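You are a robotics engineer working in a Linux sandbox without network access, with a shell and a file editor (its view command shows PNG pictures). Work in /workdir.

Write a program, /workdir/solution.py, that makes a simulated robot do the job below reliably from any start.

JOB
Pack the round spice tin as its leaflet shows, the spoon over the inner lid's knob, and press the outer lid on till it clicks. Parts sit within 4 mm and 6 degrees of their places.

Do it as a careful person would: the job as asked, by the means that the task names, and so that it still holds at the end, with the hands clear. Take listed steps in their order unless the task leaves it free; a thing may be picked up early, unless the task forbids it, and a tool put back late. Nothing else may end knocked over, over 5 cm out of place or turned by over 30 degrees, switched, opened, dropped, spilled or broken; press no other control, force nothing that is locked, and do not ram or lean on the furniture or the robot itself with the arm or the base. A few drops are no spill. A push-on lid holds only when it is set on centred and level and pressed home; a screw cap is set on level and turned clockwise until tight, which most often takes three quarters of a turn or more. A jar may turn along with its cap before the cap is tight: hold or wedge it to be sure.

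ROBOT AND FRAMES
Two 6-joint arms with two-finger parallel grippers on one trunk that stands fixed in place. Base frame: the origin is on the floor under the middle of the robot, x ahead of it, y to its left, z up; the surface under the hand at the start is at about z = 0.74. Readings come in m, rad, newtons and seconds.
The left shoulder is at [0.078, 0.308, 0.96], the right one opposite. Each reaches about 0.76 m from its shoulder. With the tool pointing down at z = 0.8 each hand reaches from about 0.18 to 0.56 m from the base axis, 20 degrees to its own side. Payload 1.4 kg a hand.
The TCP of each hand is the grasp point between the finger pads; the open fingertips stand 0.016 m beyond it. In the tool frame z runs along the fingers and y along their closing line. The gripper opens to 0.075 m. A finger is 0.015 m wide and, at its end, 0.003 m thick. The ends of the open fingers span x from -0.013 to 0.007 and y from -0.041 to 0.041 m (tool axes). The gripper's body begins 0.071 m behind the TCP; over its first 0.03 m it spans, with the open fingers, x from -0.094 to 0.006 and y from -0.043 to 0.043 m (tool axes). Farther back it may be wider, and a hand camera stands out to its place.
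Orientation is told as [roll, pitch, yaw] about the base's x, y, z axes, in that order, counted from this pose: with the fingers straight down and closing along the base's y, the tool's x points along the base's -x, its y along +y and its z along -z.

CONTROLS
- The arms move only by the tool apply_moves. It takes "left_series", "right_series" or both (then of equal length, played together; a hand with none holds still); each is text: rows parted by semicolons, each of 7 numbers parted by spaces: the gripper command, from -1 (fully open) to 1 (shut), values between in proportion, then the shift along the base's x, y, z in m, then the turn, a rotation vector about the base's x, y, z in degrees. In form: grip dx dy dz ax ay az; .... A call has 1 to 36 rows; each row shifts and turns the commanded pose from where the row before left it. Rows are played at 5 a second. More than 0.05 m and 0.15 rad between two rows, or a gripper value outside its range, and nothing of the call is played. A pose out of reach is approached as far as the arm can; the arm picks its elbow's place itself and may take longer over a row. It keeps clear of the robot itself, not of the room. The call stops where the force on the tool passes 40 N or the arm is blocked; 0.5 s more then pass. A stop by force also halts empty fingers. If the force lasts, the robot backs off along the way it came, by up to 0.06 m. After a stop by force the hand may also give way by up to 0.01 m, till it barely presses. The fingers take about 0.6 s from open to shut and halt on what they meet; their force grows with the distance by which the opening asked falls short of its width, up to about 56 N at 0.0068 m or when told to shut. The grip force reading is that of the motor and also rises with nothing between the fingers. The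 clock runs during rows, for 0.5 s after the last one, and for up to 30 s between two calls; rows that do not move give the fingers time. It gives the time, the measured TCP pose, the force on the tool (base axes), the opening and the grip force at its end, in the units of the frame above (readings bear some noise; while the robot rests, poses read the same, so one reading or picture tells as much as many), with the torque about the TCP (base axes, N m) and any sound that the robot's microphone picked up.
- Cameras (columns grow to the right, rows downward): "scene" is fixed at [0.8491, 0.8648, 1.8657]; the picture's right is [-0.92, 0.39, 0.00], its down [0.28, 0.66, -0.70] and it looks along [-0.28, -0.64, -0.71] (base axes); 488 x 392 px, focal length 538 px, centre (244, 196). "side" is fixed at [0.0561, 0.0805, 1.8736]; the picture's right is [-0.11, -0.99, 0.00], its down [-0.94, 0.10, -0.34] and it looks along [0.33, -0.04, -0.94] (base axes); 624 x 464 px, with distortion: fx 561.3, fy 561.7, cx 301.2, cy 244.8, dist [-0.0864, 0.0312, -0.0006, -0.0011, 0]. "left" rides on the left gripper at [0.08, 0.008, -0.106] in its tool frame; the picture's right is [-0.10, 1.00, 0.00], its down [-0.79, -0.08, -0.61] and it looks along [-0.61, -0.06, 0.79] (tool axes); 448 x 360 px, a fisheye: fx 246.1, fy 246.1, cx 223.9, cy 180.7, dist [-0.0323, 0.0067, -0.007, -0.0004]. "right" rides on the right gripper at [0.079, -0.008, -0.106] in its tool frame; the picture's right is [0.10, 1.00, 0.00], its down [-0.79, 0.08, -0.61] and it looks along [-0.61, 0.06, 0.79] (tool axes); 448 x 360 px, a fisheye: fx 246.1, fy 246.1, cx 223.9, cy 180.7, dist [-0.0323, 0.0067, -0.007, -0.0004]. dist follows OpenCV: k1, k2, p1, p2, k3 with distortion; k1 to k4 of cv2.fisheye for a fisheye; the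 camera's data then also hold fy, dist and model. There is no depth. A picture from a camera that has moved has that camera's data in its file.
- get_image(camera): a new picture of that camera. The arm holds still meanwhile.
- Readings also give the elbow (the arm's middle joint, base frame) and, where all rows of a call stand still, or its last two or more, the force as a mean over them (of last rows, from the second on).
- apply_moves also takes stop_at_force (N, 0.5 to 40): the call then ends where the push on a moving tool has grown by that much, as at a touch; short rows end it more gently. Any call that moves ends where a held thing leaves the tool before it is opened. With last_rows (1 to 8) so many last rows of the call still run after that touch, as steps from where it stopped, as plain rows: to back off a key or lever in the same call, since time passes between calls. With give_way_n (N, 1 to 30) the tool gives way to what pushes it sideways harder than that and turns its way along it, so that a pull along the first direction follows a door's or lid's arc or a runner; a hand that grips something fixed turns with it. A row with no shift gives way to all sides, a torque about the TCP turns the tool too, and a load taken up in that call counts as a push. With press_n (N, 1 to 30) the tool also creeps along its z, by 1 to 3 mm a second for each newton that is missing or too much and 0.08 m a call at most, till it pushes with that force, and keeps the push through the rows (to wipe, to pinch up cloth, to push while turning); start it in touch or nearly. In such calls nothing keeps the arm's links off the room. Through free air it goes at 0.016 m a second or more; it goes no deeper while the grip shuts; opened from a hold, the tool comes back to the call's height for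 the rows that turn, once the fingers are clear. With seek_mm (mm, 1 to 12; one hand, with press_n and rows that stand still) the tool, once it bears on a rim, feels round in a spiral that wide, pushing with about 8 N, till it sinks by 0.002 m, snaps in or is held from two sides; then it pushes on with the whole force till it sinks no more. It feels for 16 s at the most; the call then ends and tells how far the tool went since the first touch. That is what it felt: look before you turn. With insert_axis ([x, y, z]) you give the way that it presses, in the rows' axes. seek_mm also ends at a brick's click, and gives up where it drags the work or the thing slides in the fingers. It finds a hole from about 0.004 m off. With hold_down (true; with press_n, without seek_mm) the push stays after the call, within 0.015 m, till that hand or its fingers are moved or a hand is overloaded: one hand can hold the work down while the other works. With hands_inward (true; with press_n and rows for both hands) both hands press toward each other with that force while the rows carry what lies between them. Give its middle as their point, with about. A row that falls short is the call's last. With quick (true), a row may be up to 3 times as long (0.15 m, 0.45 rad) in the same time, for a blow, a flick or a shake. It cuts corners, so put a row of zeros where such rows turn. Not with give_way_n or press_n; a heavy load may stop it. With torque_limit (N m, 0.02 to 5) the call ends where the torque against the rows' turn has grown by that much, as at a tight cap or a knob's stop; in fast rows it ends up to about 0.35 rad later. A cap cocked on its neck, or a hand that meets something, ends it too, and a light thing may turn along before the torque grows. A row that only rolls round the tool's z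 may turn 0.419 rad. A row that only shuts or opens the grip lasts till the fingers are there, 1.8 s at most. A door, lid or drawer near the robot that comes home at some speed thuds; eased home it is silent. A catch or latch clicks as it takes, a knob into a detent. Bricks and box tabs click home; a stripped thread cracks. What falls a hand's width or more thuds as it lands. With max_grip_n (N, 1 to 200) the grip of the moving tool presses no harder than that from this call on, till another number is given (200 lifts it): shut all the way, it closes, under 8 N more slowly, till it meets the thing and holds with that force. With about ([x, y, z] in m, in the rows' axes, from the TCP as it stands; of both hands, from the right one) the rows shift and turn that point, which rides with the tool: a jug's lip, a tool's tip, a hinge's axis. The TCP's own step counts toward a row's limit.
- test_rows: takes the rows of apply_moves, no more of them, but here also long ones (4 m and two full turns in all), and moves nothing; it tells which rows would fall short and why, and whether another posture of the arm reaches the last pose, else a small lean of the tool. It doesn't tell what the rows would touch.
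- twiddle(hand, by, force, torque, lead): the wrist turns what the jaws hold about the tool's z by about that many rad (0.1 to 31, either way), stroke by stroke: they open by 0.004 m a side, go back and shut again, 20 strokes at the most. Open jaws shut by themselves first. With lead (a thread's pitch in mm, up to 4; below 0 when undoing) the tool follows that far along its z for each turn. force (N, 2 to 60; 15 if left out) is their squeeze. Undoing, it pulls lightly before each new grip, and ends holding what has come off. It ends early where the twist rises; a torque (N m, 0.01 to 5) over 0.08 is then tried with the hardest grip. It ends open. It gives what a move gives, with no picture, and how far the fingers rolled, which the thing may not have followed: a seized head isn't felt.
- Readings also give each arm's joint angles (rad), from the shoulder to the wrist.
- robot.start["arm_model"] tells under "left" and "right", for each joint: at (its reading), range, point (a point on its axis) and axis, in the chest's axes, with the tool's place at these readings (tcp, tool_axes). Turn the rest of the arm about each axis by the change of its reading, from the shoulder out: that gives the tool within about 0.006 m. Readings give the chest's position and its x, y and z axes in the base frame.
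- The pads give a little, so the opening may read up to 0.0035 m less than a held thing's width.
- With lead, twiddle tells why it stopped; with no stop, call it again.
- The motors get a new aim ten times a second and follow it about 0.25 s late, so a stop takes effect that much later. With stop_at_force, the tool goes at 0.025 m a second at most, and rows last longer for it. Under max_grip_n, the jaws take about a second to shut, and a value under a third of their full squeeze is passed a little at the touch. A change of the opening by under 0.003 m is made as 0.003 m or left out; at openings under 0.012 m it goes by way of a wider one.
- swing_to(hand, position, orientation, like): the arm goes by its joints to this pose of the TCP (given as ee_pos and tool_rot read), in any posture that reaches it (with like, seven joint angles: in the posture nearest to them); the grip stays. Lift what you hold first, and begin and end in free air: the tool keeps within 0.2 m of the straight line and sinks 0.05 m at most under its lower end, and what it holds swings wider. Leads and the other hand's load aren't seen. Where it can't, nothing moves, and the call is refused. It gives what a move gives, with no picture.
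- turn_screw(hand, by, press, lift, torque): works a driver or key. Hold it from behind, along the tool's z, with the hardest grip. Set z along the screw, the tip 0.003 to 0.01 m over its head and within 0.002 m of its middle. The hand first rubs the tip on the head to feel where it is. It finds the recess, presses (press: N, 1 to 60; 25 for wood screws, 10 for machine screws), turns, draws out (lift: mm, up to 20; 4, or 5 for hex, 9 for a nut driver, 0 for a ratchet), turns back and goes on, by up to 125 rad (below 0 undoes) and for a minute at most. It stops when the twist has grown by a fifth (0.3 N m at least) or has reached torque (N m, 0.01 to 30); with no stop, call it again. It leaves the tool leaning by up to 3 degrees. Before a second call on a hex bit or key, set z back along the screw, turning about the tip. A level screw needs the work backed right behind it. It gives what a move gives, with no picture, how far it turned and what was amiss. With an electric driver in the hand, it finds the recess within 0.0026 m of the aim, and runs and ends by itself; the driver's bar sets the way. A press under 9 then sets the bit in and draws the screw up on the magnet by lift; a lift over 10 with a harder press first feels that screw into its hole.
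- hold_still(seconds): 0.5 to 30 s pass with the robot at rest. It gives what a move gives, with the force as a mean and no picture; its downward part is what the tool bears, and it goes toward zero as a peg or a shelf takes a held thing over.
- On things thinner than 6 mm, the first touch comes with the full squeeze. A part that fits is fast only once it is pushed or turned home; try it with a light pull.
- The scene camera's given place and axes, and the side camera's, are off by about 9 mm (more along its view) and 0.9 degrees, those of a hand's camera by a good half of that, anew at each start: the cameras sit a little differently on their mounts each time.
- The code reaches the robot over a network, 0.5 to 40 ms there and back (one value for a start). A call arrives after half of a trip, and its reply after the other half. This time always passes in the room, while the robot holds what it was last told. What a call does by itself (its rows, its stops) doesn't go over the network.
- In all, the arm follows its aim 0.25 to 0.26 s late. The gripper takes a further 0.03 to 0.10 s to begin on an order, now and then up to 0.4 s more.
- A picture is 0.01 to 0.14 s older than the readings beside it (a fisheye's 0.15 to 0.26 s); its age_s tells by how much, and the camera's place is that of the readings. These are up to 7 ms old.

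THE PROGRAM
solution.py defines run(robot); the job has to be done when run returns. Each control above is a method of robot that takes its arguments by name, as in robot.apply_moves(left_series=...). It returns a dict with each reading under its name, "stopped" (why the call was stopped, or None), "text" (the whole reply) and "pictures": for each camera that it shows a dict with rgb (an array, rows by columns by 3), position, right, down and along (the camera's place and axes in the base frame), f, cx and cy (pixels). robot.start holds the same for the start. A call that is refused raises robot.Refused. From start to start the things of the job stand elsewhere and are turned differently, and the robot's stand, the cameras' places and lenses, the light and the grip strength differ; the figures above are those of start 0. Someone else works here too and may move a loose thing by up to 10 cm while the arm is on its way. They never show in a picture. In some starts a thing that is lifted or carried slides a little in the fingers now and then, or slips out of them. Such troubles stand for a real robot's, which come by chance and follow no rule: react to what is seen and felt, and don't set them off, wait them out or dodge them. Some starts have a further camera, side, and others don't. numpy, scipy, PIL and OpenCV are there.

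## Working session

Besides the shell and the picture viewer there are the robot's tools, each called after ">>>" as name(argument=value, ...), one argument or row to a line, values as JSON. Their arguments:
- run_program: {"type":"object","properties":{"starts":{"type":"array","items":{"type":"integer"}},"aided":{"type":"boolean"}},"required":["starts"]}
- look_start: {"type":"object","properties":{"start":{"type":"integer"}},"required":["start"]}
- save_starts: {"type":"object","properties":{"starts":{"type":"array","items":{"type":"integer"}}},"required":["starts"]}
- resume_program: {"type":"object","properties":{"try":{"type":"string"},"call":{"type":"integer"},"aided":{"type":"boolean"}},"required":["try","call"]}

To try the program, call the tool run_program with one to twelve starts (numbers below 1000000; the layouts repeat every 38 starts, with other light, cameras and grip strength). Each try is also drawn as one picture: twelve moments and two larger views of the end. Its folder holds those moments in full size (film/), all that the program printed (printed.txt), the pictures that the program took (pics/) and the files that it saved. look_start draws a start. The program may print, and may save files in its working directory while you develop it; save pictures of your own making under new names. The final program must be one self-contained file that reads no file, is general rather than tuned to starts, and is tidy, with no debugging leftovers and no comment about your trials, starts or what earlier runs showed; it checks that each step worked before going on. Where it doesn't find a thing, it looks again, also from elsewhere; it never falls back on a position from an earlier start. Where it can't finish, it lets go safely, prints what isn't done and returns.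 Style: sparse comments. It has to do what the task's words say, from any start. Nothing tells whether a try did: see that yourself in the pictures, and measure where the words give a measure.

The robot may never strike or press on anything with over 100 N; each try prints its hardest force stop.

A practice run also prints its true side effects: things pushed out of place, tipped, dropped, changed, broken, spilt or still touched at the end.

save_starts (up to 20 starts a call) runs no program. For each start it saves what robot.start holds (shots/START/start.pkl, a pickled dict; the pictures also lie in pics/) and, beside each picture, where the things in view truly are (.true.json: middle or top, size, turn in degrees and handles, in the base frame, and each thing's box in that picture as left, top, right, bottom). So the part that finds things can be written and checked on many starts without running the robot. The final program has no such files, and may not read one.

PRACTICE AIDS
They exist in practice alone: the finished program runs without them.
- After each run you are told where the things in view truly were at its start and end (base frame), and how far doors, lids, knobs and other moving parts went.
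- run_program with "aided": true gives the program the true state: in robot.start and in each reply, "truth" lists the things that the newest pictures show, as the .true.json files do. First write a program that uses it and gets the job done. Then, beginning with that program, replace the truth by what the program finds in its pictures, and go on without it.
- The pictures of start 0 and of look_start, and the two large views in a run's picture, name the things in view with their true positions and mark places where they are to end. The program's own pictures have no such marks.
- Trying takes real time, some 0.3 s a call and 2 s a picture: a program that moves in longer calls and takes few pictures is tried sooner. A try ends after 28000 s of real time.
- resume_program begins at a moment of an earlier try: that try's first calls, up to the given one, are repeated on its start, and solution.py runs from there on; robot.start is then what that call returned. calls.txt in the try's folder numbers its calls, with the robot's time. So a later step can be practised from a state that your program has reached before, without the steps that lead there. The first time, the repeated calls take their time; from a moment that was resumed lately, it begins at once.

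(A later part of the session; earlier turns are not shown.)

```bash
cd /workdir && ls && ls src tools exp runs && wc -l src/* tools/* exp/* && cat src/00_head.py src/10_geometry.py
```

```text
exp
pics
runs
shots
solution.py
src
start0
tools
view
exp:
base.py
kin.py

runs:
003_start2
004_start2
005_start2
006_start0
006_start12
006_start21
006_start7

src:
00_head.py
10_geometry.py
20_picture.py

tools:
cam.py
finger.npy
fingers.py
kin.py
leaf.py
lib.py
sheet.py
stack.py
t_ba.py
t_err.py
t_err2.py
t_mount.py
t_prof.py
t_show.py
t_true.py
   14 src/00_head.py
  131 src/10_geometry.py
  203 src/20_picture.py
   11 tools/cam.py
    3 tools/finger.npy
   67 tools/fingers.py
   46 tools/kin.py
   26 tools/leaf.py
   20 tools/lib.py
   15 tools/sheet.py
   19 tools/stack.py
   29 tools/t_ba.py
   31 tools/t_err.py
   30 tools/t_err2.py
   14 tools/t_mount.py
   17 tools/t_prof.py
   15 tools/t_show.py
   43 tools/t_true.py
   27 exp/base.py
   19 exp/kin.py
  780 total
"""Pack the round spice tin: seven cups, the inner lid, the spoon and the outer lid."""
import itertools

import cv2
import numpy as np
from scipy.optimize import linear_sum_assignment
from scipy.spatial.transform import Rotation

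TABLE = 0.74
UP = np.array([0.0, 0.0, 1.0])
DOWN_POSE = np.diag([-1.0, 1.0, -1.0])
SIDE = {"right": 1.0, "left": -1.0}
OPEN = 0.075


# ---------------------------------------------------------------- geometry

def rx(a):
    c, s = np.cos(a), np.sin(a)
    return np.array([[1, 0, 0], [0, c, -s], [0, s, c]])


def ry(a):
    c, s = np.cos(a), np.sin(a)
    return np.array([[c, 0, s], [0, 1, 0], [-s, 0, c]])


def rz(a):
    c, s = np.cos(a), np.sin(a)
    return np.array([[c, -s, 0], [s, c, 0], [0, 0, 1]])


def turn(vector):
    return cv2.Rodrigues(np.asarray(vector, float))[0]


def turn_vector(R):
    return Rotation.from_matrix(R).as_rotvec()


def norm(v):
    return float(np.linalg.norm(v))


def unit(v):
    return v / (np.linalg.norm(v, axis=-1, keepdims=True) + 1e-12)


def wrap(a):
    return (a + np.pi) % (2 * np.pi) - np.pi


def along(angle):
    return np.array([np.cos(angle), np.sin(angle)])


def bearing(v):
    return float(np.arctan2(v[1], v[0]))


def at(xy, z):
    return np.array([xy[0], xy[1], z])


def circle(radius, z, n):
    a = (np.arange(n) + 0.5) * 2 * np.pi / n
    return np.stack([radius * np.cos(a), radius * np.sin(a), np.full(n, z)], 1)


def tool_axes(heading, pitch=0.0):
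    """Fingers down, then leant by pitch so that they point toward the heading."""
    return rz(heading) @ ry(-pitch) @ DOWN_POSE


class Pose:
    def __init__(self, p, R=np.eye(3)):
        self.p, self.R = np.array(p, float), np.array(R, float)

    def __matmul__(self, other):
        return Pose(self.out(other.p), self.R @ other.R)

    def inv(self):
        return Pose(-self.R.T @ self.p, self.R.T)

    def out(self, points):
        return points @ self.R.T + self.p

    def into(self, points):
        return (points - self.p) @ self.R

    def moved(self, shift, rotation=(0, 0, 0)):
        return Pose(self.p + shift, turn(rotation) @ self.R)


# ---------------------------------------------------------------- arm model

JOINT_LOW = np.array([-2.583, -1.5359, 0.0349, -1.5359, 0.0349, -2.0595])
JOINT_HIGH = np.array([3.019, 2.0595, 3.0543, 1.5359, 3.1067, 2.0595])
UPPER_ARM, FOREARM, WRIST = 0.264, np.array([-0.06, 0.0, 0.245]), 0.074
HAND = np.array([0.044, 0.0, 0.1662])


def shoulder(hand):
    return np.array([0.06, -0.3 * SIDE[hand], 0.96])


def chain(hand, q):
    """The tool's pose, and a point on each joint's axis with that axis."""
    s = SIDE[hand]
    p, R = shoulder(hand), rz(s * q[0])
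    points, axes = [p], [s * UP]
    for angle, link in zip(q[1:4], ([0.02, 0, 0], [0, 0, UPPER_ARM], FOREARM)):
        p = p + R @ link
        R = R @ ry(angle)
        points.append(p)
        axes.append(R[:, 1])
    p = p + WRIST * R[:, 2]
    R = R @ rx(s * (q[4] - np.pi / 2))
    points += [p, p]
    axes += [s * R[:, 0], s * R[:, 2]]
    R = R @ rz(s * q[5])
    return Pose(p + R @ HAND, R), np.array(points), np.array(axes)


def forward(hand, q):
    return chain(hand, q)[0]


def inverse(hand, pose):
    s = SIDE[hand]
    w = pose.p - pose.R @ HAND - shoulder(hand)
    swing = bearing(w)
    M = rz(-swing) @ pose.R
    slope, lean = np.arctan2(M[0, 2], M[2, 2]) % (2 * np.pi), -np.arcsin(M[1, 2])
    roll = bearing((rx(-lean) @ ry(-slope) @ M)[:, 0])
    u, v = norm(w[:2]) - 0.02 - WRIST * np.sin(slope), w[2] - WRIST * np.cos(slope)
    length = norm(FOREARM)
    c = (u * u + v * v - UPPER_ARM ** 2 - length ** 2) / (2 * UPPER_ARM * length)
    if abs(c) > 1:
        return None
    bend = np.arccos(c)
    q2 = np.arctan2(u, v) - np.arctan2(length * np.sin(bend), UPPER_ARM + length * c)
    q3 = bend + np.arctan2(-FOREARM[0], FOREARM[2])
    return np.array([s * swing, q2, q3, slope - q2 - q3, np.pi / 2 + s * lean, s * roll])
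```

```bash
cd /workdir && cat src/20_picture.py tools/lib.py tools/sheet.py exp/base.py
```

```text
# ---------------------------------------------------------------- pictures

# One finger in the tool frame, y counted from its inner face: outer edge, end, inner edge.
FINGER_OUTLINE = np.array([
    [4.9, 15.7, -24], [5.4, 11.7, -16], [5.8, 8.0, -8], [6.3, 6.2, 0], [7.3, 2.6, 16], [7.3, 0, 16],
    [-3.5, 0, 16], [-11.2, 0, 8], [-17.7, 0, 0], [-23.0, 0, -8]]) / 1000
FINGER_TIP_HULL = np.vstack([FINGER_OUTLINE, [[5, 0, -24], [-34, 0, -24]] / np.array(1000)])
FINGER_ROOT_HULL = np.array([
    [5, 16, -24], [5, 0, -24], [-34, 0, -24], [5, 27, -52], [5, 0, -66], [5, 27, -64],
    [-90, 0, -60], [-90, 20, -66]]) / 1000
BODY_HULL = np.array([[x, y, z] for x in (-94, 8) for y in (-50, 0, 50) for z in (-67, -100)]) / 1000


def camera_mount(hand):
    s = SIDE[hand]
    look = unit(np.array([-0.6094, 0.06 * s, 0.7906]))
    right = np.array([0.0979 * s, 0.9952, 0.0])
    right = unit(right - look * (look @ right))
    return Pose([0.0795, -0.0079 * s, -0.107], np.stack([right, np.cross(look, right), look], 1))


# Brightness, warmth and greenness from log colours, so that shade changes only the first.
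FEATURES = np.array([[1 / 3, 1, -1], [1 / 3, 0, 2], [1 / 3, -1, -1]], np.float32)


def sample(image, uv, border=cv2.BORDER_REPLICATE):
    uv = uv.astype(np.float32)
    flat = uv if uv.ndim == 3 else uv.reshape(1, -1, 2)
    out = cv2.remap(image, flat, None, cv2.INTER_LINEAR, borderMode=border)
    return out.reshape(uv.shape[:-1] + image.shape[2:])


class Picture:
    def __init__(self, data):
        self.rgb = np.asarray(data["rgb"], np.float32)
        self.smooth = cv2.GaussianBlur(self.rgb, (0, 0), 0.7)
        self.level = cv2.GaussianBlur(self.rgb, (0, 0), 3.0) + 14
        self.pose = Pose(data["position"], np.stack([data["right"], data["down"], data["along"]], 1))
        self.f = np.array([data["f"], data.get("fy", data["f"])])
        self.centre = np.array([data["cx"], data["cy"]])
        self.model, self.dist = data.get("model"), data.get("dist")
        self.free = np.zeros(self.rgb.shape[:2], np.uint8)
        self.free[2:-2, 2:-2] = 1
        if self.model == "fisheye":
            v, u = np.indices(self.free.shape)
            self.free[np.hypot(u - self.centre[0], v - self.centre[1]) > 0.97 * self.f[0]] = 0

    def pixels(self, C):
        """Picture coordinates of points given in the camera's frame."""
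        if self.model == "fisheye":
            r = np.hypot(C[..., 0], C[..., 1]) + 1e-12
            t = np.minimum(np.arctan2(r, C[..., 2]), 1.4)
            s, k = t * t, self.dist
            plane = C[..., :2] * (t * (1 + s * (k[0] + s * (k[1] + s * (k[2] + s * k[3])))) / r)[..., None]
        else:
            plane = C[..., :2] / np.maximum(C[..., 2:], 1e-3)
            if self.dist is not None:
                k1, k2, p1, p2, k3 = self.dist
                x, y = plane[..., 0], plane[..., 1]
                s = np.minimum(x * x + y * y, 1.0)
                k = 1 + s * (k1 + s * (k2 + s * k3))
                plane = np.stack([x * k + 2 * p1 * x * y + p2 * (s + 2 * x * x),
                                  y * k + 2 * p2 * x * y + p1 * (s + 2 * y * y)], -1)
        return plane * self.f + self.centre

    def project(self, points):
        return self.pixels(self.pose.into(points))

    def shows(self, uv, free=None):
        return sample(self.free if free is None else free, np.clip(uv, -9, 9999), cv2.BORDER_CONSTANT) > 0

    def cover(self, free, C, margin):
        """Blank out in a mask what the convex body with the corners C (camera frame) hides."""
        if C[:, 2].min() < 0.005:
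            return
        C = np.concatenate([C * k + C[:, None] * (1 - k) for k in (0.25, 0.5)]).reshape(-1, 3) if len(C) < 20 else C
        hull = cv2.convexHull(np.round(self.pixels(C)).astype(np.int32))
        cv2.fillConvexPoly(free, hull, 0)
        if margin:
            cv2.polylines(free, [hull], True, 0, 2 * margin + 1)

    def cover_gripper(self, mount, width):
        self.cover(self.free, mount.into(BODY_HULL), 3)
        for side, hull in itertools.product((-1, 1), (FINGER_TIP_HULL, FINGER_ROOT_HULL)):
            self.cover(self.free, mount.into((hull + [0, width / 2, 0]) * [1, side, 1]), 3)


class Outline:
    """Points of an edge in a body's frame, with its direction there and the way out of the body.

    rim is the width of a band inside the edge whose other side shows as well; contrast is the
    change of the colour features outward across the edge, or None where it can be any.
    """

    def __init__(self, points, tangents, outward, rim=0.0, contrast=None):
        self.points, self.tangents, self.outward = points, tangents, outward
        self.rim, self.contrast = rim, contrast


def round_outline(radius, z, n, rim=0.0, contrast=None, centre=(0, 0, 0)):
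    outward = circle(1.0, 0.0, n)
    return Outline(circle(radius, z, n) + centre, np.cross(UP, outward), outward, rim, contrast)


def edge_profiles(picture, outline, pose, reach, free):
    """Edge strength along the outline's normals in the picture; pose is the body's in the camera frame."""
    C = pose.out(outline.points)
    uv = picture.pixels(C)
    tangent = unit(picture.pixels(C + 1e-4 * outline.tangents @ pose.R.T) - uv)
    normal = tangent[:, ::-1] * [1, -1]
    width = ((picture.pixels(C + 1e-4 * outline.outward @ pose.R.T) - uv) * normal).sum(1) / 1e-4
    normal *= np.where(width < 0, -1, 1)[:, None]
    steps = np.arange(-reach, reach + 0.1, 0.5)
    line = uv[:, None] + steps[:, None] * normal[:, None]

    def strength(line):
        change = sum(sample(picture.smooth, line + (k * tangent + 0.6 * normal)[:, None])
                     - sample(picture.smooth, line + (k * tangent - 0.6 * normal)[:, None]) for k in (-1, 1))
        change = (change / 2.4 / sample(picture.level, line)) @ FEATURES
        if outline.contrast is None:
            return np.linalg.norm(change, axis=-1)
        return np.maximum(change @ np.array(outline.contrast, np.float32), 0)

    power = strength(line)
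    if outline.rim:
        power += strength(line - (normal * np.abs(width)[:, None] * outline.rim)[:, None])
    seen = picture.shows(uv, free) & (C[:, 2] > 0.01)
    return uv, normal, steps, power * picture.shows(line, free) * seen[:, None], seen


class Fit:
    """Least squares fit of outlines to the edges in pictures.

    parts: (picture, outline, mask) for each; poses(x) gives each body's pose in its camera's frame.
    """

    def __init__(self, parts, poses, spread, reaches=(6, 4, 3, 2, 2), start=None):
        spread = np.asarray(spread, float)
        self.x = np.zeros(len(spread)) if start is None else np.array(start, float)
        for reach in reaches:
            here = poses(self.x)
            nudged = [poses(self.x + step) for step in np.diag(spread * 1e-3)]
            rows = [self.measure(part, here[i], [p[i] for p in nudged], reach) for i, part in enumerate(parts)]
            J, offset, weight = (np.concatenate([row[k] for row in rows]) for k in range(3))
            step = np.zeros(len(spread))
            for scale in (reach, reach / 2, reach / 4, reach / 4):
                w = weight / (1 + ((offset - J @ step) / scale) ** 2) ** 2
                H = J.T @ (w[:, None] * J) + np.eye(len(spread))
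                step = np.linalg.solve(H, J.T @ (w * offset) - self.x / spread)
            self.x = self.x + step * spread
        self.covariance = np.linalg.inv(H) * np.outer(spread, spread)
        good = [(np.abs(o - j @ step) < 0.9) & (w > 0.25 * len(w) ** -0.5 * 5) for j, o, w, _ in rows]
        self.seen = np.array([row[3].mean() for row in rows])
        self.found = np.array([g.mean() for g in good])
        self.match = self.found / np.maximum(self.seen, 0.05)

    @staticmethod
    def measure(part, pose, nudged, reach):
        picture, outline, free = part
        uv, normal, steps, power, seen = edge_profiles(picture, outline, pose, reach + 1, free)
        peak = np.zeros_like(power)
        peak[:, 1:-1] = power[:, 1:-1] * (power[:, 1:-1] > power[:, :-2]) * (power[:, 1:-1] >= power[:, 2:])
        k = np.clip((peak * np.exp(-(steps / reach) ** 2)).argmax(1), 1, len(steps) - 2)
        i = np.arange(len(k))
        before, top, after = power[i, k - 1], power[i, k], power[i, k + 1]
        offset = steps[k] + 0.25 * np.clip((after - before) / (2 * top - before - after + 1e-9), -1, 1)
        # The points of one edge share their errors, so more of them count for less.
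        weight = peak[i, k] ** 2 / (peak[i, k] ** 2 + 0.05 ** 2) * (before * after > 0) * 5 * len(k) ** -0.5
        J = [((picture.pixels(p.out(outline.points)) - uv) * normal).sum(1) * 1e3 for p in nudged]
        return np.array(J).T, offset, weight, seen


def finger_outline(side, width):
    pieces = []
    for a, b in zip(FINGER_OUTLINE[:-1], FINGER_OUTLINE[1:]):
        out = [0, 0, 1] if a[2] == b[2] else [0, 1, 0] if b[2] > a[2] else [0, -1, 0]
        if a[2] != b[2] or a[1] != b[1]:
            n = max(2, int(norm(b - a) / 0.002))
            pieces += [(a + (b - a) * (k + 0.5) / n + [0, width / 2, 0], unit(b - a), out) for k in range(n)]
    return Outline(*(np.array(pieces) * [1, side, 1]).transpose(1, 0, 2), contrast=(1, 0, 0))


def calibrate_mount(hand, pictures, width):
    """The camera's true pose in the tool frame, from the outline of the open fingers."""
    nominal = camera_mount(hand)
    parts = [(p, finger_outline(side, width), None) for p in pictures for side in (-1, 1)]

    def poses(x):
        return [nominal.moved(x[:3], x[3:]).inv()] * len(parts)

    def votes(shift):
        total = 0.0
        for (picture, outline, _), pose in zip(parts[:4], poses(np.r_[shift, 0, 0, 0])):
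            total += np.minimum(edge_profiles(picture, outline, pose, 2, None)[3].max(1), 0.2).sum()
        return total

    grid = np.arange(-0.012, 0.0121, 0.002)
    shifts = [nominal.R @ [u, v, w] for u in grid for v in grid for w in (-0.007, 0, 0.007)]
    start = np.r_[max(shifts, key=votes), 0, 0, 0]
    fit = Fit(parts, poses, [0.005] * 3 + [0.003] * 3, (5, 4, 3, 2, 2, 2), start)
    return nominal.moved(fit.x[:3], fit.x[3:]), float(np.median(fit.match))

import glob,pickle,json,sys,time,os
for _f in sorted(glob.glob('/workdir/src/[0-8]*.py')): exec(compile(open(_f).read(),_f,'exec'))
np.set_printoptions(precision=4,suppress=True,linewidth=200)
sys.path.insert(0,'/workdir/tools')
from sheet import sheet
from PIL import Image
def read_pose(r,h): return Pose(r[h+'_ee_pos'],Rotation.from_euler('xyz',r[h+'_tool_rot']).as_matrix()@DOWN_POSE)
def start(s): return pickle.load(open(f'/workdir/shots/{s}/start.pkl','rb'))
def truth(s):
    T={}
    for f in glob.glob(f'/workdir/shots/{s}/pics/*.true.json'):
        for t in json.load(open(f))['things']: T[t['name']]=t
    return T
def canvas(pic,k=2,mask=False):
    im=pic.rgb.copy()
    if mask: im[pic.free==0]=im[pic.free==0]*.6+[0,0,90]
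    return cv2.resize(im.astype(np.uint8),None,fx=k,fy=k,interpolation=cv2.INTER_CUBIC)
def dots(im,uv,k=2,col=(255,0,255)):
    for u,v in (uv+.5)*k-.5:
        if 0<=u<im.shape[1]-1 and 0<=v<im.shape[0]-1: im[int(round(v)),int(round(u))]=col; im[int(v):int(v)+2,int(u):int(u)+2]=col
import sys
from PIL import Image, ImageDraw
def sheet(files,out,cols=3,scale=1.0,labels=None):
    ims=[Image.open(f).convert('RGB') if isinstance(f,str) else f for f in files]
    w=max(i.width for i in ims); h=max(i.height for i in ims)
    w=int(w*scale);h=int(h*scale)
    rows=(len(ims)+cols-1)//cols
    S=Image.new('RGB',(w*cols,h*rows))
    for k,i in enumerate(ims):
        i=i.resize((int(i.width*scale),int(i.height*scale)),Image.LANCZOS)
        d=ImageDraw.Draw(i); d.text((3,3),labels[k] if labels else (files[k][-32:] if isinstance(files[k],str) else str(k)),fill=(255,0,255))
        S.paste(i,((k%cols)*w,(k//cols)*h))
    S.save(out)
if __name__=='__main__':
    sheet(sys.argv[4:],sys.argv[1],int(sys.argv[2]),float(sys.argv[3]))
import numpy as np, pickle, time, os
from scipy.spatial.transform import Rotation as Rot
R0=np.diag([-1.,1,-1])
class Rec:
    def __init__(s,robot):
        s.r=robot; s.log=[('start',{},robot.start)]; s.last=robot.start; s.start=robot.start; s.Refused=robot.Refused
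    def __getattr__(s,n):
        def f(**k):
            t=time.time(); out=getattr(s.r,n)(**k); out['wall']=time.time()-t
            s.log.append((n,k,out))
            if 'left_ee_pos' in out: s.last=out
            return out
        return f
    def save(s): pickle.dump(s.log,open('log.pkl','wb'))
def rot_of(rpy): return Rot.from_euler('xyz',rpy).as_matrix()@R0
def tool(yaw,pitch=0,roll=0): return Rot.from_euler('xyz',[roll,-pitch,yaw],degrees=True).as_matrix()@R0
def pose(r,h): return np.array(r[h+'_ee_pos']),rot_of(r[h+'_tool_rot'])
def rows(g,d,rv=(0,0,0),n=1,rest=0):
    d=np.array(d,float)/n; rv=np.array(rv,float)/n
    return ';'.join(['%.4f %.5f %.5f %.5f %.4f %.4f %.4f'%(g,*d,*rv)]*n+['%.4f 0 0 0 0 0 0'%g]*rest)
def goto(rb,h,p,R,g=-1,step=0.03,rest=1,**k):
    p0,Rc=pose(rb.last,h); d=np.array(p)-p0; rv=Rot.from_matrix(R@Rc.T).as_rotvec()
    n=int(max(1,np.ceil(np.linalg.norm(d)/step),np.ceil(np.linalg.norm(rv)/0.12)))
    r=rb.apply_moves(**{h+'_series':rows(g,d,np.degrees(rv),n,rest)},**k)
    p1,R1=pose(r,h)
    print('goto',h,np.round(p,3),'err',np.round((p1-p)*1000,1),np.round(Rot.from_matrix(R1@R.T).as_rotvec(degrees=True),2),r['stopped'],r[h+'_wrist_force'],list(r['pictures']),round(r['wall'],2))
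    return r
```

```bash
cd /workdir && cat solution.py | head -80; cat tools/t_err2.py tools/t_true.py tools/t_ba.py; python3 tools/sheet.py view/a.png 2 1.3 start0/pics/000_scene.png start0/pics/000_side.png start0/pics/000_left.png start0/pics/000_right.png; ls runs/004_start2/pics | head -50
```

```text
import numpy as np, pickle, time, os
from scipy.spatial.transform import Rotation as Rot
R0=np.diag([-1.,1,-1])
class Rec:
    def __init__(s,robot):
        s.r=robot; s.log=[('start',{},robot.start)]; s.last=robot.start; s.start=robot.start; s.Refused=robot.Refused
    def __getattr__(s,n):
        def f(**k):
            t=time.time(); out=getattr(s.r,n)(**k); out['wall']=time.time()-t
            s.log.append((n,k,out))
            if 'left_ee_pos' in out: s.last=out
            return out
        return f
    def save(s): pickle.dump(s.log,open('log.pkl','wb'))
def rot_of(rpy): return Rot.from_euler('xyz',rpy).as_matrix()@R0
def tool(yaw,pitch=0,roll=0): return Rot.from_euler('xyz',[roll,-pitch,yaw],degrees=True).as_matrix()@R0
def pose(r,h): return np.array(r[h+'_ee_pos']),rot_of(r[h+'_tool_rot'])
def rows(g,d,rv=(0,0,0),n=1,rest=0):
    d=np.array(d,float)/n; rv=np.array(rv,float)/n
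    return ';'.join(['%.4f %.5f %.5f %.5f %.4f %.4f %.4f'%(g,*d,*rv)]*n+['%.4f 0 0 0 0 0 0'%g]*rest)
def goto(rb,h,p,R,g=-1,step=0.03,rest=1,**k):
    p0,Rc=pose(rb.last,h); d=np.array(p)-p0; rv=Rot.from_matrix(R@Rc.T).as_rotvec()
    n=int(max(1,np.ceil(np.linalg.norm(d)/step),np.ceil(np.linalg.norm(rv)/0.12)))
    r=rb.apply_moves(**{h+'_series':rows(g,d,np.degrees(rv),n,rest)},**k)
    p1,R1=pose(r,h)
    print('goto',h,np.round(p,3),'err',np.round((p1-p)*1000,1),np.round(Rot.from_matrix(R1@R.T).as_rotvec(degrees=True),2),r['stopped'],r[h+'_wrist_force'],list(r['pictures']),round(r['wall'],2))
    return r
def rx(a): c,s=np.cos(a),np.sin(a); return np.array([[1,0,0],[0,c,-s],[0,s,c]])
def ry(a): c,s=np.cos(a),np.sin(a); return np.array([[c,0,s],[0,1,0],[-s,0,c]])
def rz(a): c,s=np.cos(a),np.sin(a); return np.array([[c,-s,0],[s,c,0],[0,0,1]])
SG={'right':1.,'left':-1.}
LO=np.array([-2.583,-1.5359,0.0349,-1.5359,0.0349,-2.0595]); HI=np.array([3.019,2.0595,3.0543,1.5359,3.1067,2.0595])
def fk(h,q):
    s=SG[h]; R=rz(s*q[0]); p=np.array([.06,-.3*s,.96])+R@[.02,0,0]
    R=R@ry(q[1]); p=p+R@[0,0,.264]; R=R@ry(q[2]); p=p+R@[-.06,0,.245]; R=R@ry(q[3]); p=p+R@[0,0,.074]
    R=R@rx(s*(q[4]-np.pi/2))@rz(s*q[5]); return p+R@[.044,0,.1662],R
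def ik(h,p,R):
    s=SG[h]; W=p-R@[.044,0,.1662]-[.06,-.3*s,.96]; a=np.arctan2(W[1],W[0]); M=rz(-a)@R
    z=M[:,2]; phi=np.arctan2(z[0],z[2])%(2*np.pi); t=-np.arcsin(z[1]); N=rx(-t)@ry(-phi)@M; r=np.arctan2(N[1,0],N[0,0])
    u=np.hypot(W[0],W[1])-.02-.074*np.sin(phi); v=W[2]-.074*np.cos(phi); L=np.hypot(.06,.245); b=np.arctan2(.06,.245)
    c=(u*u+v*v-.264**2-L*L)/(2*.264*L)
    if abs(c)>1: return None
    e=np.arccos(c); q2=np.arctan2(u,v)-np.arctan2(L*np.sin(e),.264+L*np.cos(e)); q3=e+b
    return np.array([s*a,q2,q3,phi-q2-q3,np.pi/2+s*t,s*r])
def joints(r,h): return np.delete(np.array(r[h+'_joint angles']),2)
def rpy(R): return Rot.from_matrix(R@R0.T).as_euler('xyz').tolist()
def run(robot):
    rb=Rec(robot); rng=np.random.default_rng(int(robot.start['left_ee_pos'][0]*1e4)); cmd={h:pose(robot.start,h) for h in SG}
    def to(h,p,R,g=-1):
        qa=ik(h,*cmd[h]); qb=ik(h,p,R); n=int(np.ceil(max(np.abs(qb-qa).max()/.08,np.linalg.norm(p-cmd[h][0])/.03,1)))
        out=[]; p0,Rc=cmd[h]
        for i in range(1,n+1):
            p1,R1=fk(h,qa+(qb-qa)*i/n); out.append(rows(g,p1-p0,Rot.from_matrix(R1@Rc.T).as_rotvec(degrees=True))); p0,Rc=p1,R1
        for i in range(0,n,34): r=rb.apply_moves(**{h+'_series':';'.join(out[i:i+34])})
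        cmd[h]=(p,R); rb.log[-1][1].update(qc=qb,h=h)
        if r['stopped'] or 'reach' in r['text']: print(r['text']); cmd[h]=pose(r,h)
    try:
        T={t['name']:t for t in robot.start['truth']}; tin=np.array(T['round spice tin']['centre'])
        park={'left':(np.array([.25,.48,.97]),tool(40)),'right':(np.array([.25,-.42,.97]),tool(-20))}
        to('left',*park['left']); to('right',*park['right'])
        rb.get_image(camera='scene'); rb.get_image(camera='side')
        for h in ('right','left'):
            k=0
            while k<26:
                p=np.array([rng.uniform(.28,.52),rng.uniform(-.3,.1) if h=='right' else rng.uniform(-.1,.25),rng.uniform(.86,.96)])
                rad=np.degrees(np.arctan2(p[1]+.3*SG[h],p[0]-.06)); R=tool(rad+rng.uniform(-80,80),rng.uniform(-8,35),rng.uniform(-5,5))
                q=ik(h,p,R); cam=p+R@[.08,0,-.107]; body=p+R@[-.094,0,-.08]
                if q is None or (q<LO+.08).any() or (q>HI-.08).any() or q[2]<.5 or body[0]>.56 or cam[0]<.2: continue
                look=cam+(R@[-.35,0,.93])*(cam[2]-.76)/-(R@[-.35,0,.93])[2]
                if not(.25<look[0]<.6 and -.35<look[1]<.22): continue
                to(h,p,R); rb.get_image(camera=h); k+=1
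                if k%4==0:
                    for j in range(2):
                        to(h,p+rng.uniform(-.01,.01,3),R); rb.get_image(camera=h)
            to(h,*park[h])
    finally: rb.save()
from lib import *
from scipy.optimize import least_squares
D=sum([pickle.load(open(f,'rb')) for f in sorted(glob.glob('/tmp/true_*.pkl'))],[])
np.set_printoptions(precision=1)
for d in D:
    T,P,A=chain(d['h'],d['q']); d['J']=np.vstack([np.cross(A,T.p-P).T,A.T]); W=P[4]; d['P']=P
    masses=[(1.5,(P[1]+P[2])/2,2),(1.0,(P[2]+P[3])/2,3),(.6,(P[3]+P[4])/2,4),(1.0,W+T.R@[0,0,.06],6)]
    d['tau']=np.array([sum(np.cross(c-P[j],[0,0,-9.8*m])@A[j] for m,c,n in masses if j<n) for j in range(6)])
    d['ok']=np.mean(d['match'])>.55 and len(d['names'])>=3
    d['S']=np.linalg.cholesky(np.linalg.inv(d['cov']+np.diag([.0005]*3+[.002]*3)**2)).T
spec=dict(off=np.full(6,.03),play=np.full(6,.005),grav=np.array([.003,.003,.015,.015]),mt=np.full(3,.0015),mr=np.full(3,.008),bt=np.full(3,.003),br=np.full(2,.005),gain=np.full(6,.015),sg=np.full(2,.005))
def fit(S,use,show):
    sig=np.concatenate([spec[k] for k in use]); cut=np.cumsum([len(spec[k]) for k in use])[:-1]
    def pred(z):
        v={k:np.zeros(len(s)) for k,s in spec.items()}; v.update(zip(use,np.split(z*sig,cut))); b=np.abs(v['play']+(.005 if 'play' in use else 0)); e=np.zeros(6); q=S[0]['q']; out=[]
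        for d in S:
            e=np.clip(e-(d['q']-q),-b,b); q=d['q']; dq=v['off']+e+v['gain']*(q-[.4,.5,1.4,1,1.57,0]); dq[1:5]+=v['grav']*d['tau'][1:5]; dq[3:5]+=v['sg']*np.tanh(d['tau'][3:5]/.03); R=d['tool'].R; br=np.r_[v['br'],0]
            out.append(d['J']@dq+np.r_[R@v['mt']+v['bt']+np.cross(br,d['tool'].p-d['P'][0]),R@v['mr']+br]-d['x'])
        return out,v,b
    r=least_squares(lambda z:np.concatenate([d['S']@e for d,e in zip(S,pred(z)[0]) if d['ok']]+[z]),np.zeros(len(sig)),loss='soft_l1',f_scale=2,diff_step=1e-3,x_scale=1)
    E,v,b=pred(r.x); E=np.array([e for d,e in zip(S,E) if d['ok']])
    print('  %-45s'%' '.join(use),'cost %5.0f'%r.cost,np.median(np.abs(E),0)*1480)
    if show: print('      ',{k:(np.round(a*1000,1).tolist()) for k,a in v.items() if k in use and k!='play'},'b',b*1000)
for run in sorted({d['run'] for d in D}):
  for h in SIDE:
    S=[d for d in D if d['run']==run and d['h']==h]
    if sum(d['ok'] for d in S)<20: continue
    print(run,h,sum(d['ok'] for d in S))
    base=['off','mt','mr']
    for ex in (['play'],['play','grav'],['play','grav','gain'],['play','grav','bt','br'],['play','grav','gain','bt','br','sg']): fit(S,base+ex,len(ex)==6)
from lib import *
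CUPS='salt turmeric chilli fenugreek cumin coriander pepper'.split()
def outlines(T):
    o=[]
    for n,t in T.items():
        c=at(t['centre'],0)
        if n.endswith(' cup'): o.append((n,round_outline(.028,.782,48,.0015,None,c)))
        if n=='round spice tin': o.append((n,round_outline(.090,.796,140,.0015,None,c)))
        if n=='flat inner lid': o.append((n,round_outline(.086,.742,120,0,(0,1,0),c)))
    return o
def solve(run):
    L=pickle.load(open(f'/workdir/runs/{run}/log.pkl','rb')); T={t['name']:t for t in L[0][2]['truth']}; shots=[]
    for n,k,r in L:
        if 'left_ee_pos' in r: last=r
        if n=='apply_moves': qc=k.get('qc')
        for t in r.get('truth',[]): T[t['name']]=t
        if n=='get_image' and k['camera'] in SIDE: shots.append((k['camera'],Picture(r['pictures'][k['camera']]),last,dict(T),qc))
    out=[]
    for h in SIDE:
        S=[s for s in shots if s[0]==h]
        if not S: continue
        m,ok=calibrate_mount(h,[s[1] for s in S[:12:2]],.075); print(run,h,(m.p-camera_mount(h).p)*1000,ok)
        for _,p,r,T,qc in S:
            p.cover_gripper(m,.075); tool=read_pose(r,h); O=outlines(T)
            def cam(x): return tool.moved(x[:3],x[3:])@m
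            parts=[(p,o,None) for n,o in O if p.shows(p.pixels(cam(np.zeros(6)).into(o.points))).mean()>.3]
            names=[n for n,o in O if any(o is q[1] for q in parts)]
            if len(parts)<2: continue
            G=np.stack([cv2.Sobel(p.smooth,cv2.CV_32F,*d)/8/p.level@FEATURES for d in((1,0),(0,1))],-1)
            tens=np.stack([(G[...,0]**2).sum(2),(G[...,0]*G[...,1]).sum(2),(G[...,1]**2).sum(2)],-1); tens=cv2.GaussianBlur(tens,(0,0),1.5); tens=tens/(tens[...,[0]]+tens[...,[2]]+.04**2)*p.free[...,None]
            P=np.vstack([q[1].points[::3] for q in parts]); Tn=np.vstack([q[1].tangents[::3] for q in parts])
            c0=cam(np.zeros(6)); t=unit(p.pixels(c0.into(P+Tn*1e-4))-p.pixels(c0.into(P))); W=np.stack([t[:,1]**2-t[:,0]**2,-4*t[:,0]*t[:,1],t[:,0]**2-t[:,1]**2],1)
            g=np.radians(np.arange(-7,7.1,1.)); cand=np.array([np.r_[0,0,0,a,b,c] for a in g for b in g for c in g[1:-1:2]])
            Rs=Rotation.from_rotvec(cand[:,3:]).as_matrix(); best=[]
            for dz in (0,-.008):
                C=m.into(np.einsum('nij,pi->npj',Rs@tool.R,P-tool.p-[0,0,dz])); sc=(sample(tens,p.pixels(C))*W).sum((1,2))
                best+=[cand[i]+[0,0,dz,0,0,0] for i in np.argsort(-sc)[:3]]
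            F=[Fit(parts,lambda x:[cam(x).inv()]*len(parts),[.01]*3+[.06]*3,(8,6,4,3,2,2),b) for b in best]
            f=max(F,key=lambda f:f.found.sum())
            out.append(dict(run=run,h=h,x=f.x,cov=f.covariance,match=f.match,seen=f.seen,names=names,tool=tool,q=np.delete(r[h+'_joint angles'],2),qc=qc,mount=m,cam=cam(f.x),pic=p,T=T))
    return out
if __name__=='__main__':
    out=sum([solve(r) for r in sys.argv[1:]],[]); pickle.dump(out,open('/tmp/true_%s.pkl'%sys.argv[1],'wb'))
from lib import *
D=sum([pickle.load(open(f,'rb')) for f in sorted(glob.glob('/tmp/true_*.pkl'))],[])
D=[d for d in D if np.mean(d['match'])>.5 and len(d['names'])>=4]
np.set_printoptions(precision=2)
G={'round spice tin':[.090,.796,(0,1,0),140],'flat inner lid':[.086,.742,(0,1,0),120],'salt cup':[.028,.782,(0,1,0),48]}
for n in 'turmeric chilli fenugreek cumin coriander pepper'.split(): G[n+' cup']=[.0264,.782,(1,-.5,-1/6),48]
names=list(G); N=len(names)*2+3
for it in range(4):
    H=np.zeros((N,N)); g=np.zeros(N); stats={n:[] for n in names}
    for d in D:
        p=d['pic']; parts=[(p,round_outline(G[n][0],G[n][1],G[n][3],0,G[n][2],at(d['T'][n]['centre'],0)),None) for n in d['names']]
        cam=lambda x: d['tool'].moved(x[:3],x[3:])@d['mount']
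        f=Fit(parts,lambda x:[cam(x).inv()]*len(parts),[.01]*3+[.06]*3,(3,2,2),d['x']); d['x']=f.x; d['cov']=f.covariance; d['match']=f.match; d['cam']=cam(f.x)
        Js=[];os_=[];ws=[]
        for n,part,m in zip(d['names'],parts,f.match):
            pose=cam(f.x).inv(); J,o,w,seen=Fit.measure(part,pose,[cam(f.x+e).inv() for e in np.eye(6)*1e-6],2)
            uv,normal,*_=edge_profiles(p,part[1],pose,2,None); K=np.zeros((len(o),N)); i=names.index(n)
            for j,dv in enumerate((part[1].outward,UP)): K[:,2*i+j]=((p.pixels(pose.out(part[1].points+dv*1e-6))-uv)*normal).sum(1)*1e3
            K[:,-3]=((uv-p.centre)*normal).sum(1)/246; K[:,-2:]=normal
            Js.append(np.hstack([J,K])); os_.append(o); ws.append(w/(1+(o/.5)**2)**2); stats[n].append((m,np.median(np.abs(o[w>0])) if (w>0).any() else 9))
        J=np.vstack(Js);o=np.concatenate(os_);w=np.concatenate(ws); A=J.T@(w[:,None]*J); b=J.T@(w*o); Ai=np.linalg.inv(A[:6,:6]+np.eye(6)*1e-3)
        H+=A[6:,6:]-A[6:,:6]@Ai@A[:6,6:]; g+=b[6:]-A[6:,:6]@Ai@b[:6]
    pr=np.ones(N)*.1; pr[2*names.index('cumin cup')+1]=1e4
    s=np.linalg.solve(H+np.diag(pr),g); print('intr',s[-3:],np.sqrt(np.diag(np.linalg.inv(H+np.diag(pr))))[-3:]); pr[-3:]=1e5; s=np.linalg.solve(H+np.diag(pr),g)
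    for i,n in enumerate(names): G[n][0]+=s[2*i]*1e-3; G[n][1]+=s[2*i+1]*1e-3
    if it in(0,3):
        for n in names: print(n,np.array(G[n][:2])*1000,np.median(stats[n],0))
for d in D: d.pop('pic')
pickle.dump(D,open('/tmp/ba.pkl','wb'))
000_left.json
000_left.png
000_right.json
000_right.png
000_scene.json
000_scene.png
000_side.json
000_side.png
032_right.json
032_right.png
035_right.json
035_right.png
037_right.json
037_right.png
039_right.json
039_right.png
041_right.json
041_right.png
044_right.json
044_right.png
046_right.json
046_right.png
048_right.json
048_right.png
052_right.json
052_right.png
054_right.json
054_right.png
057_right.json
057_right.png
060_right.json
060_right.png
063_right.json
063_right.png
066_right.json
066_right.png
069_right.json
069_right.png
072_right.json
072_right.png
073_side.json
073_side.png
074_scene.json
074_scene.png
```

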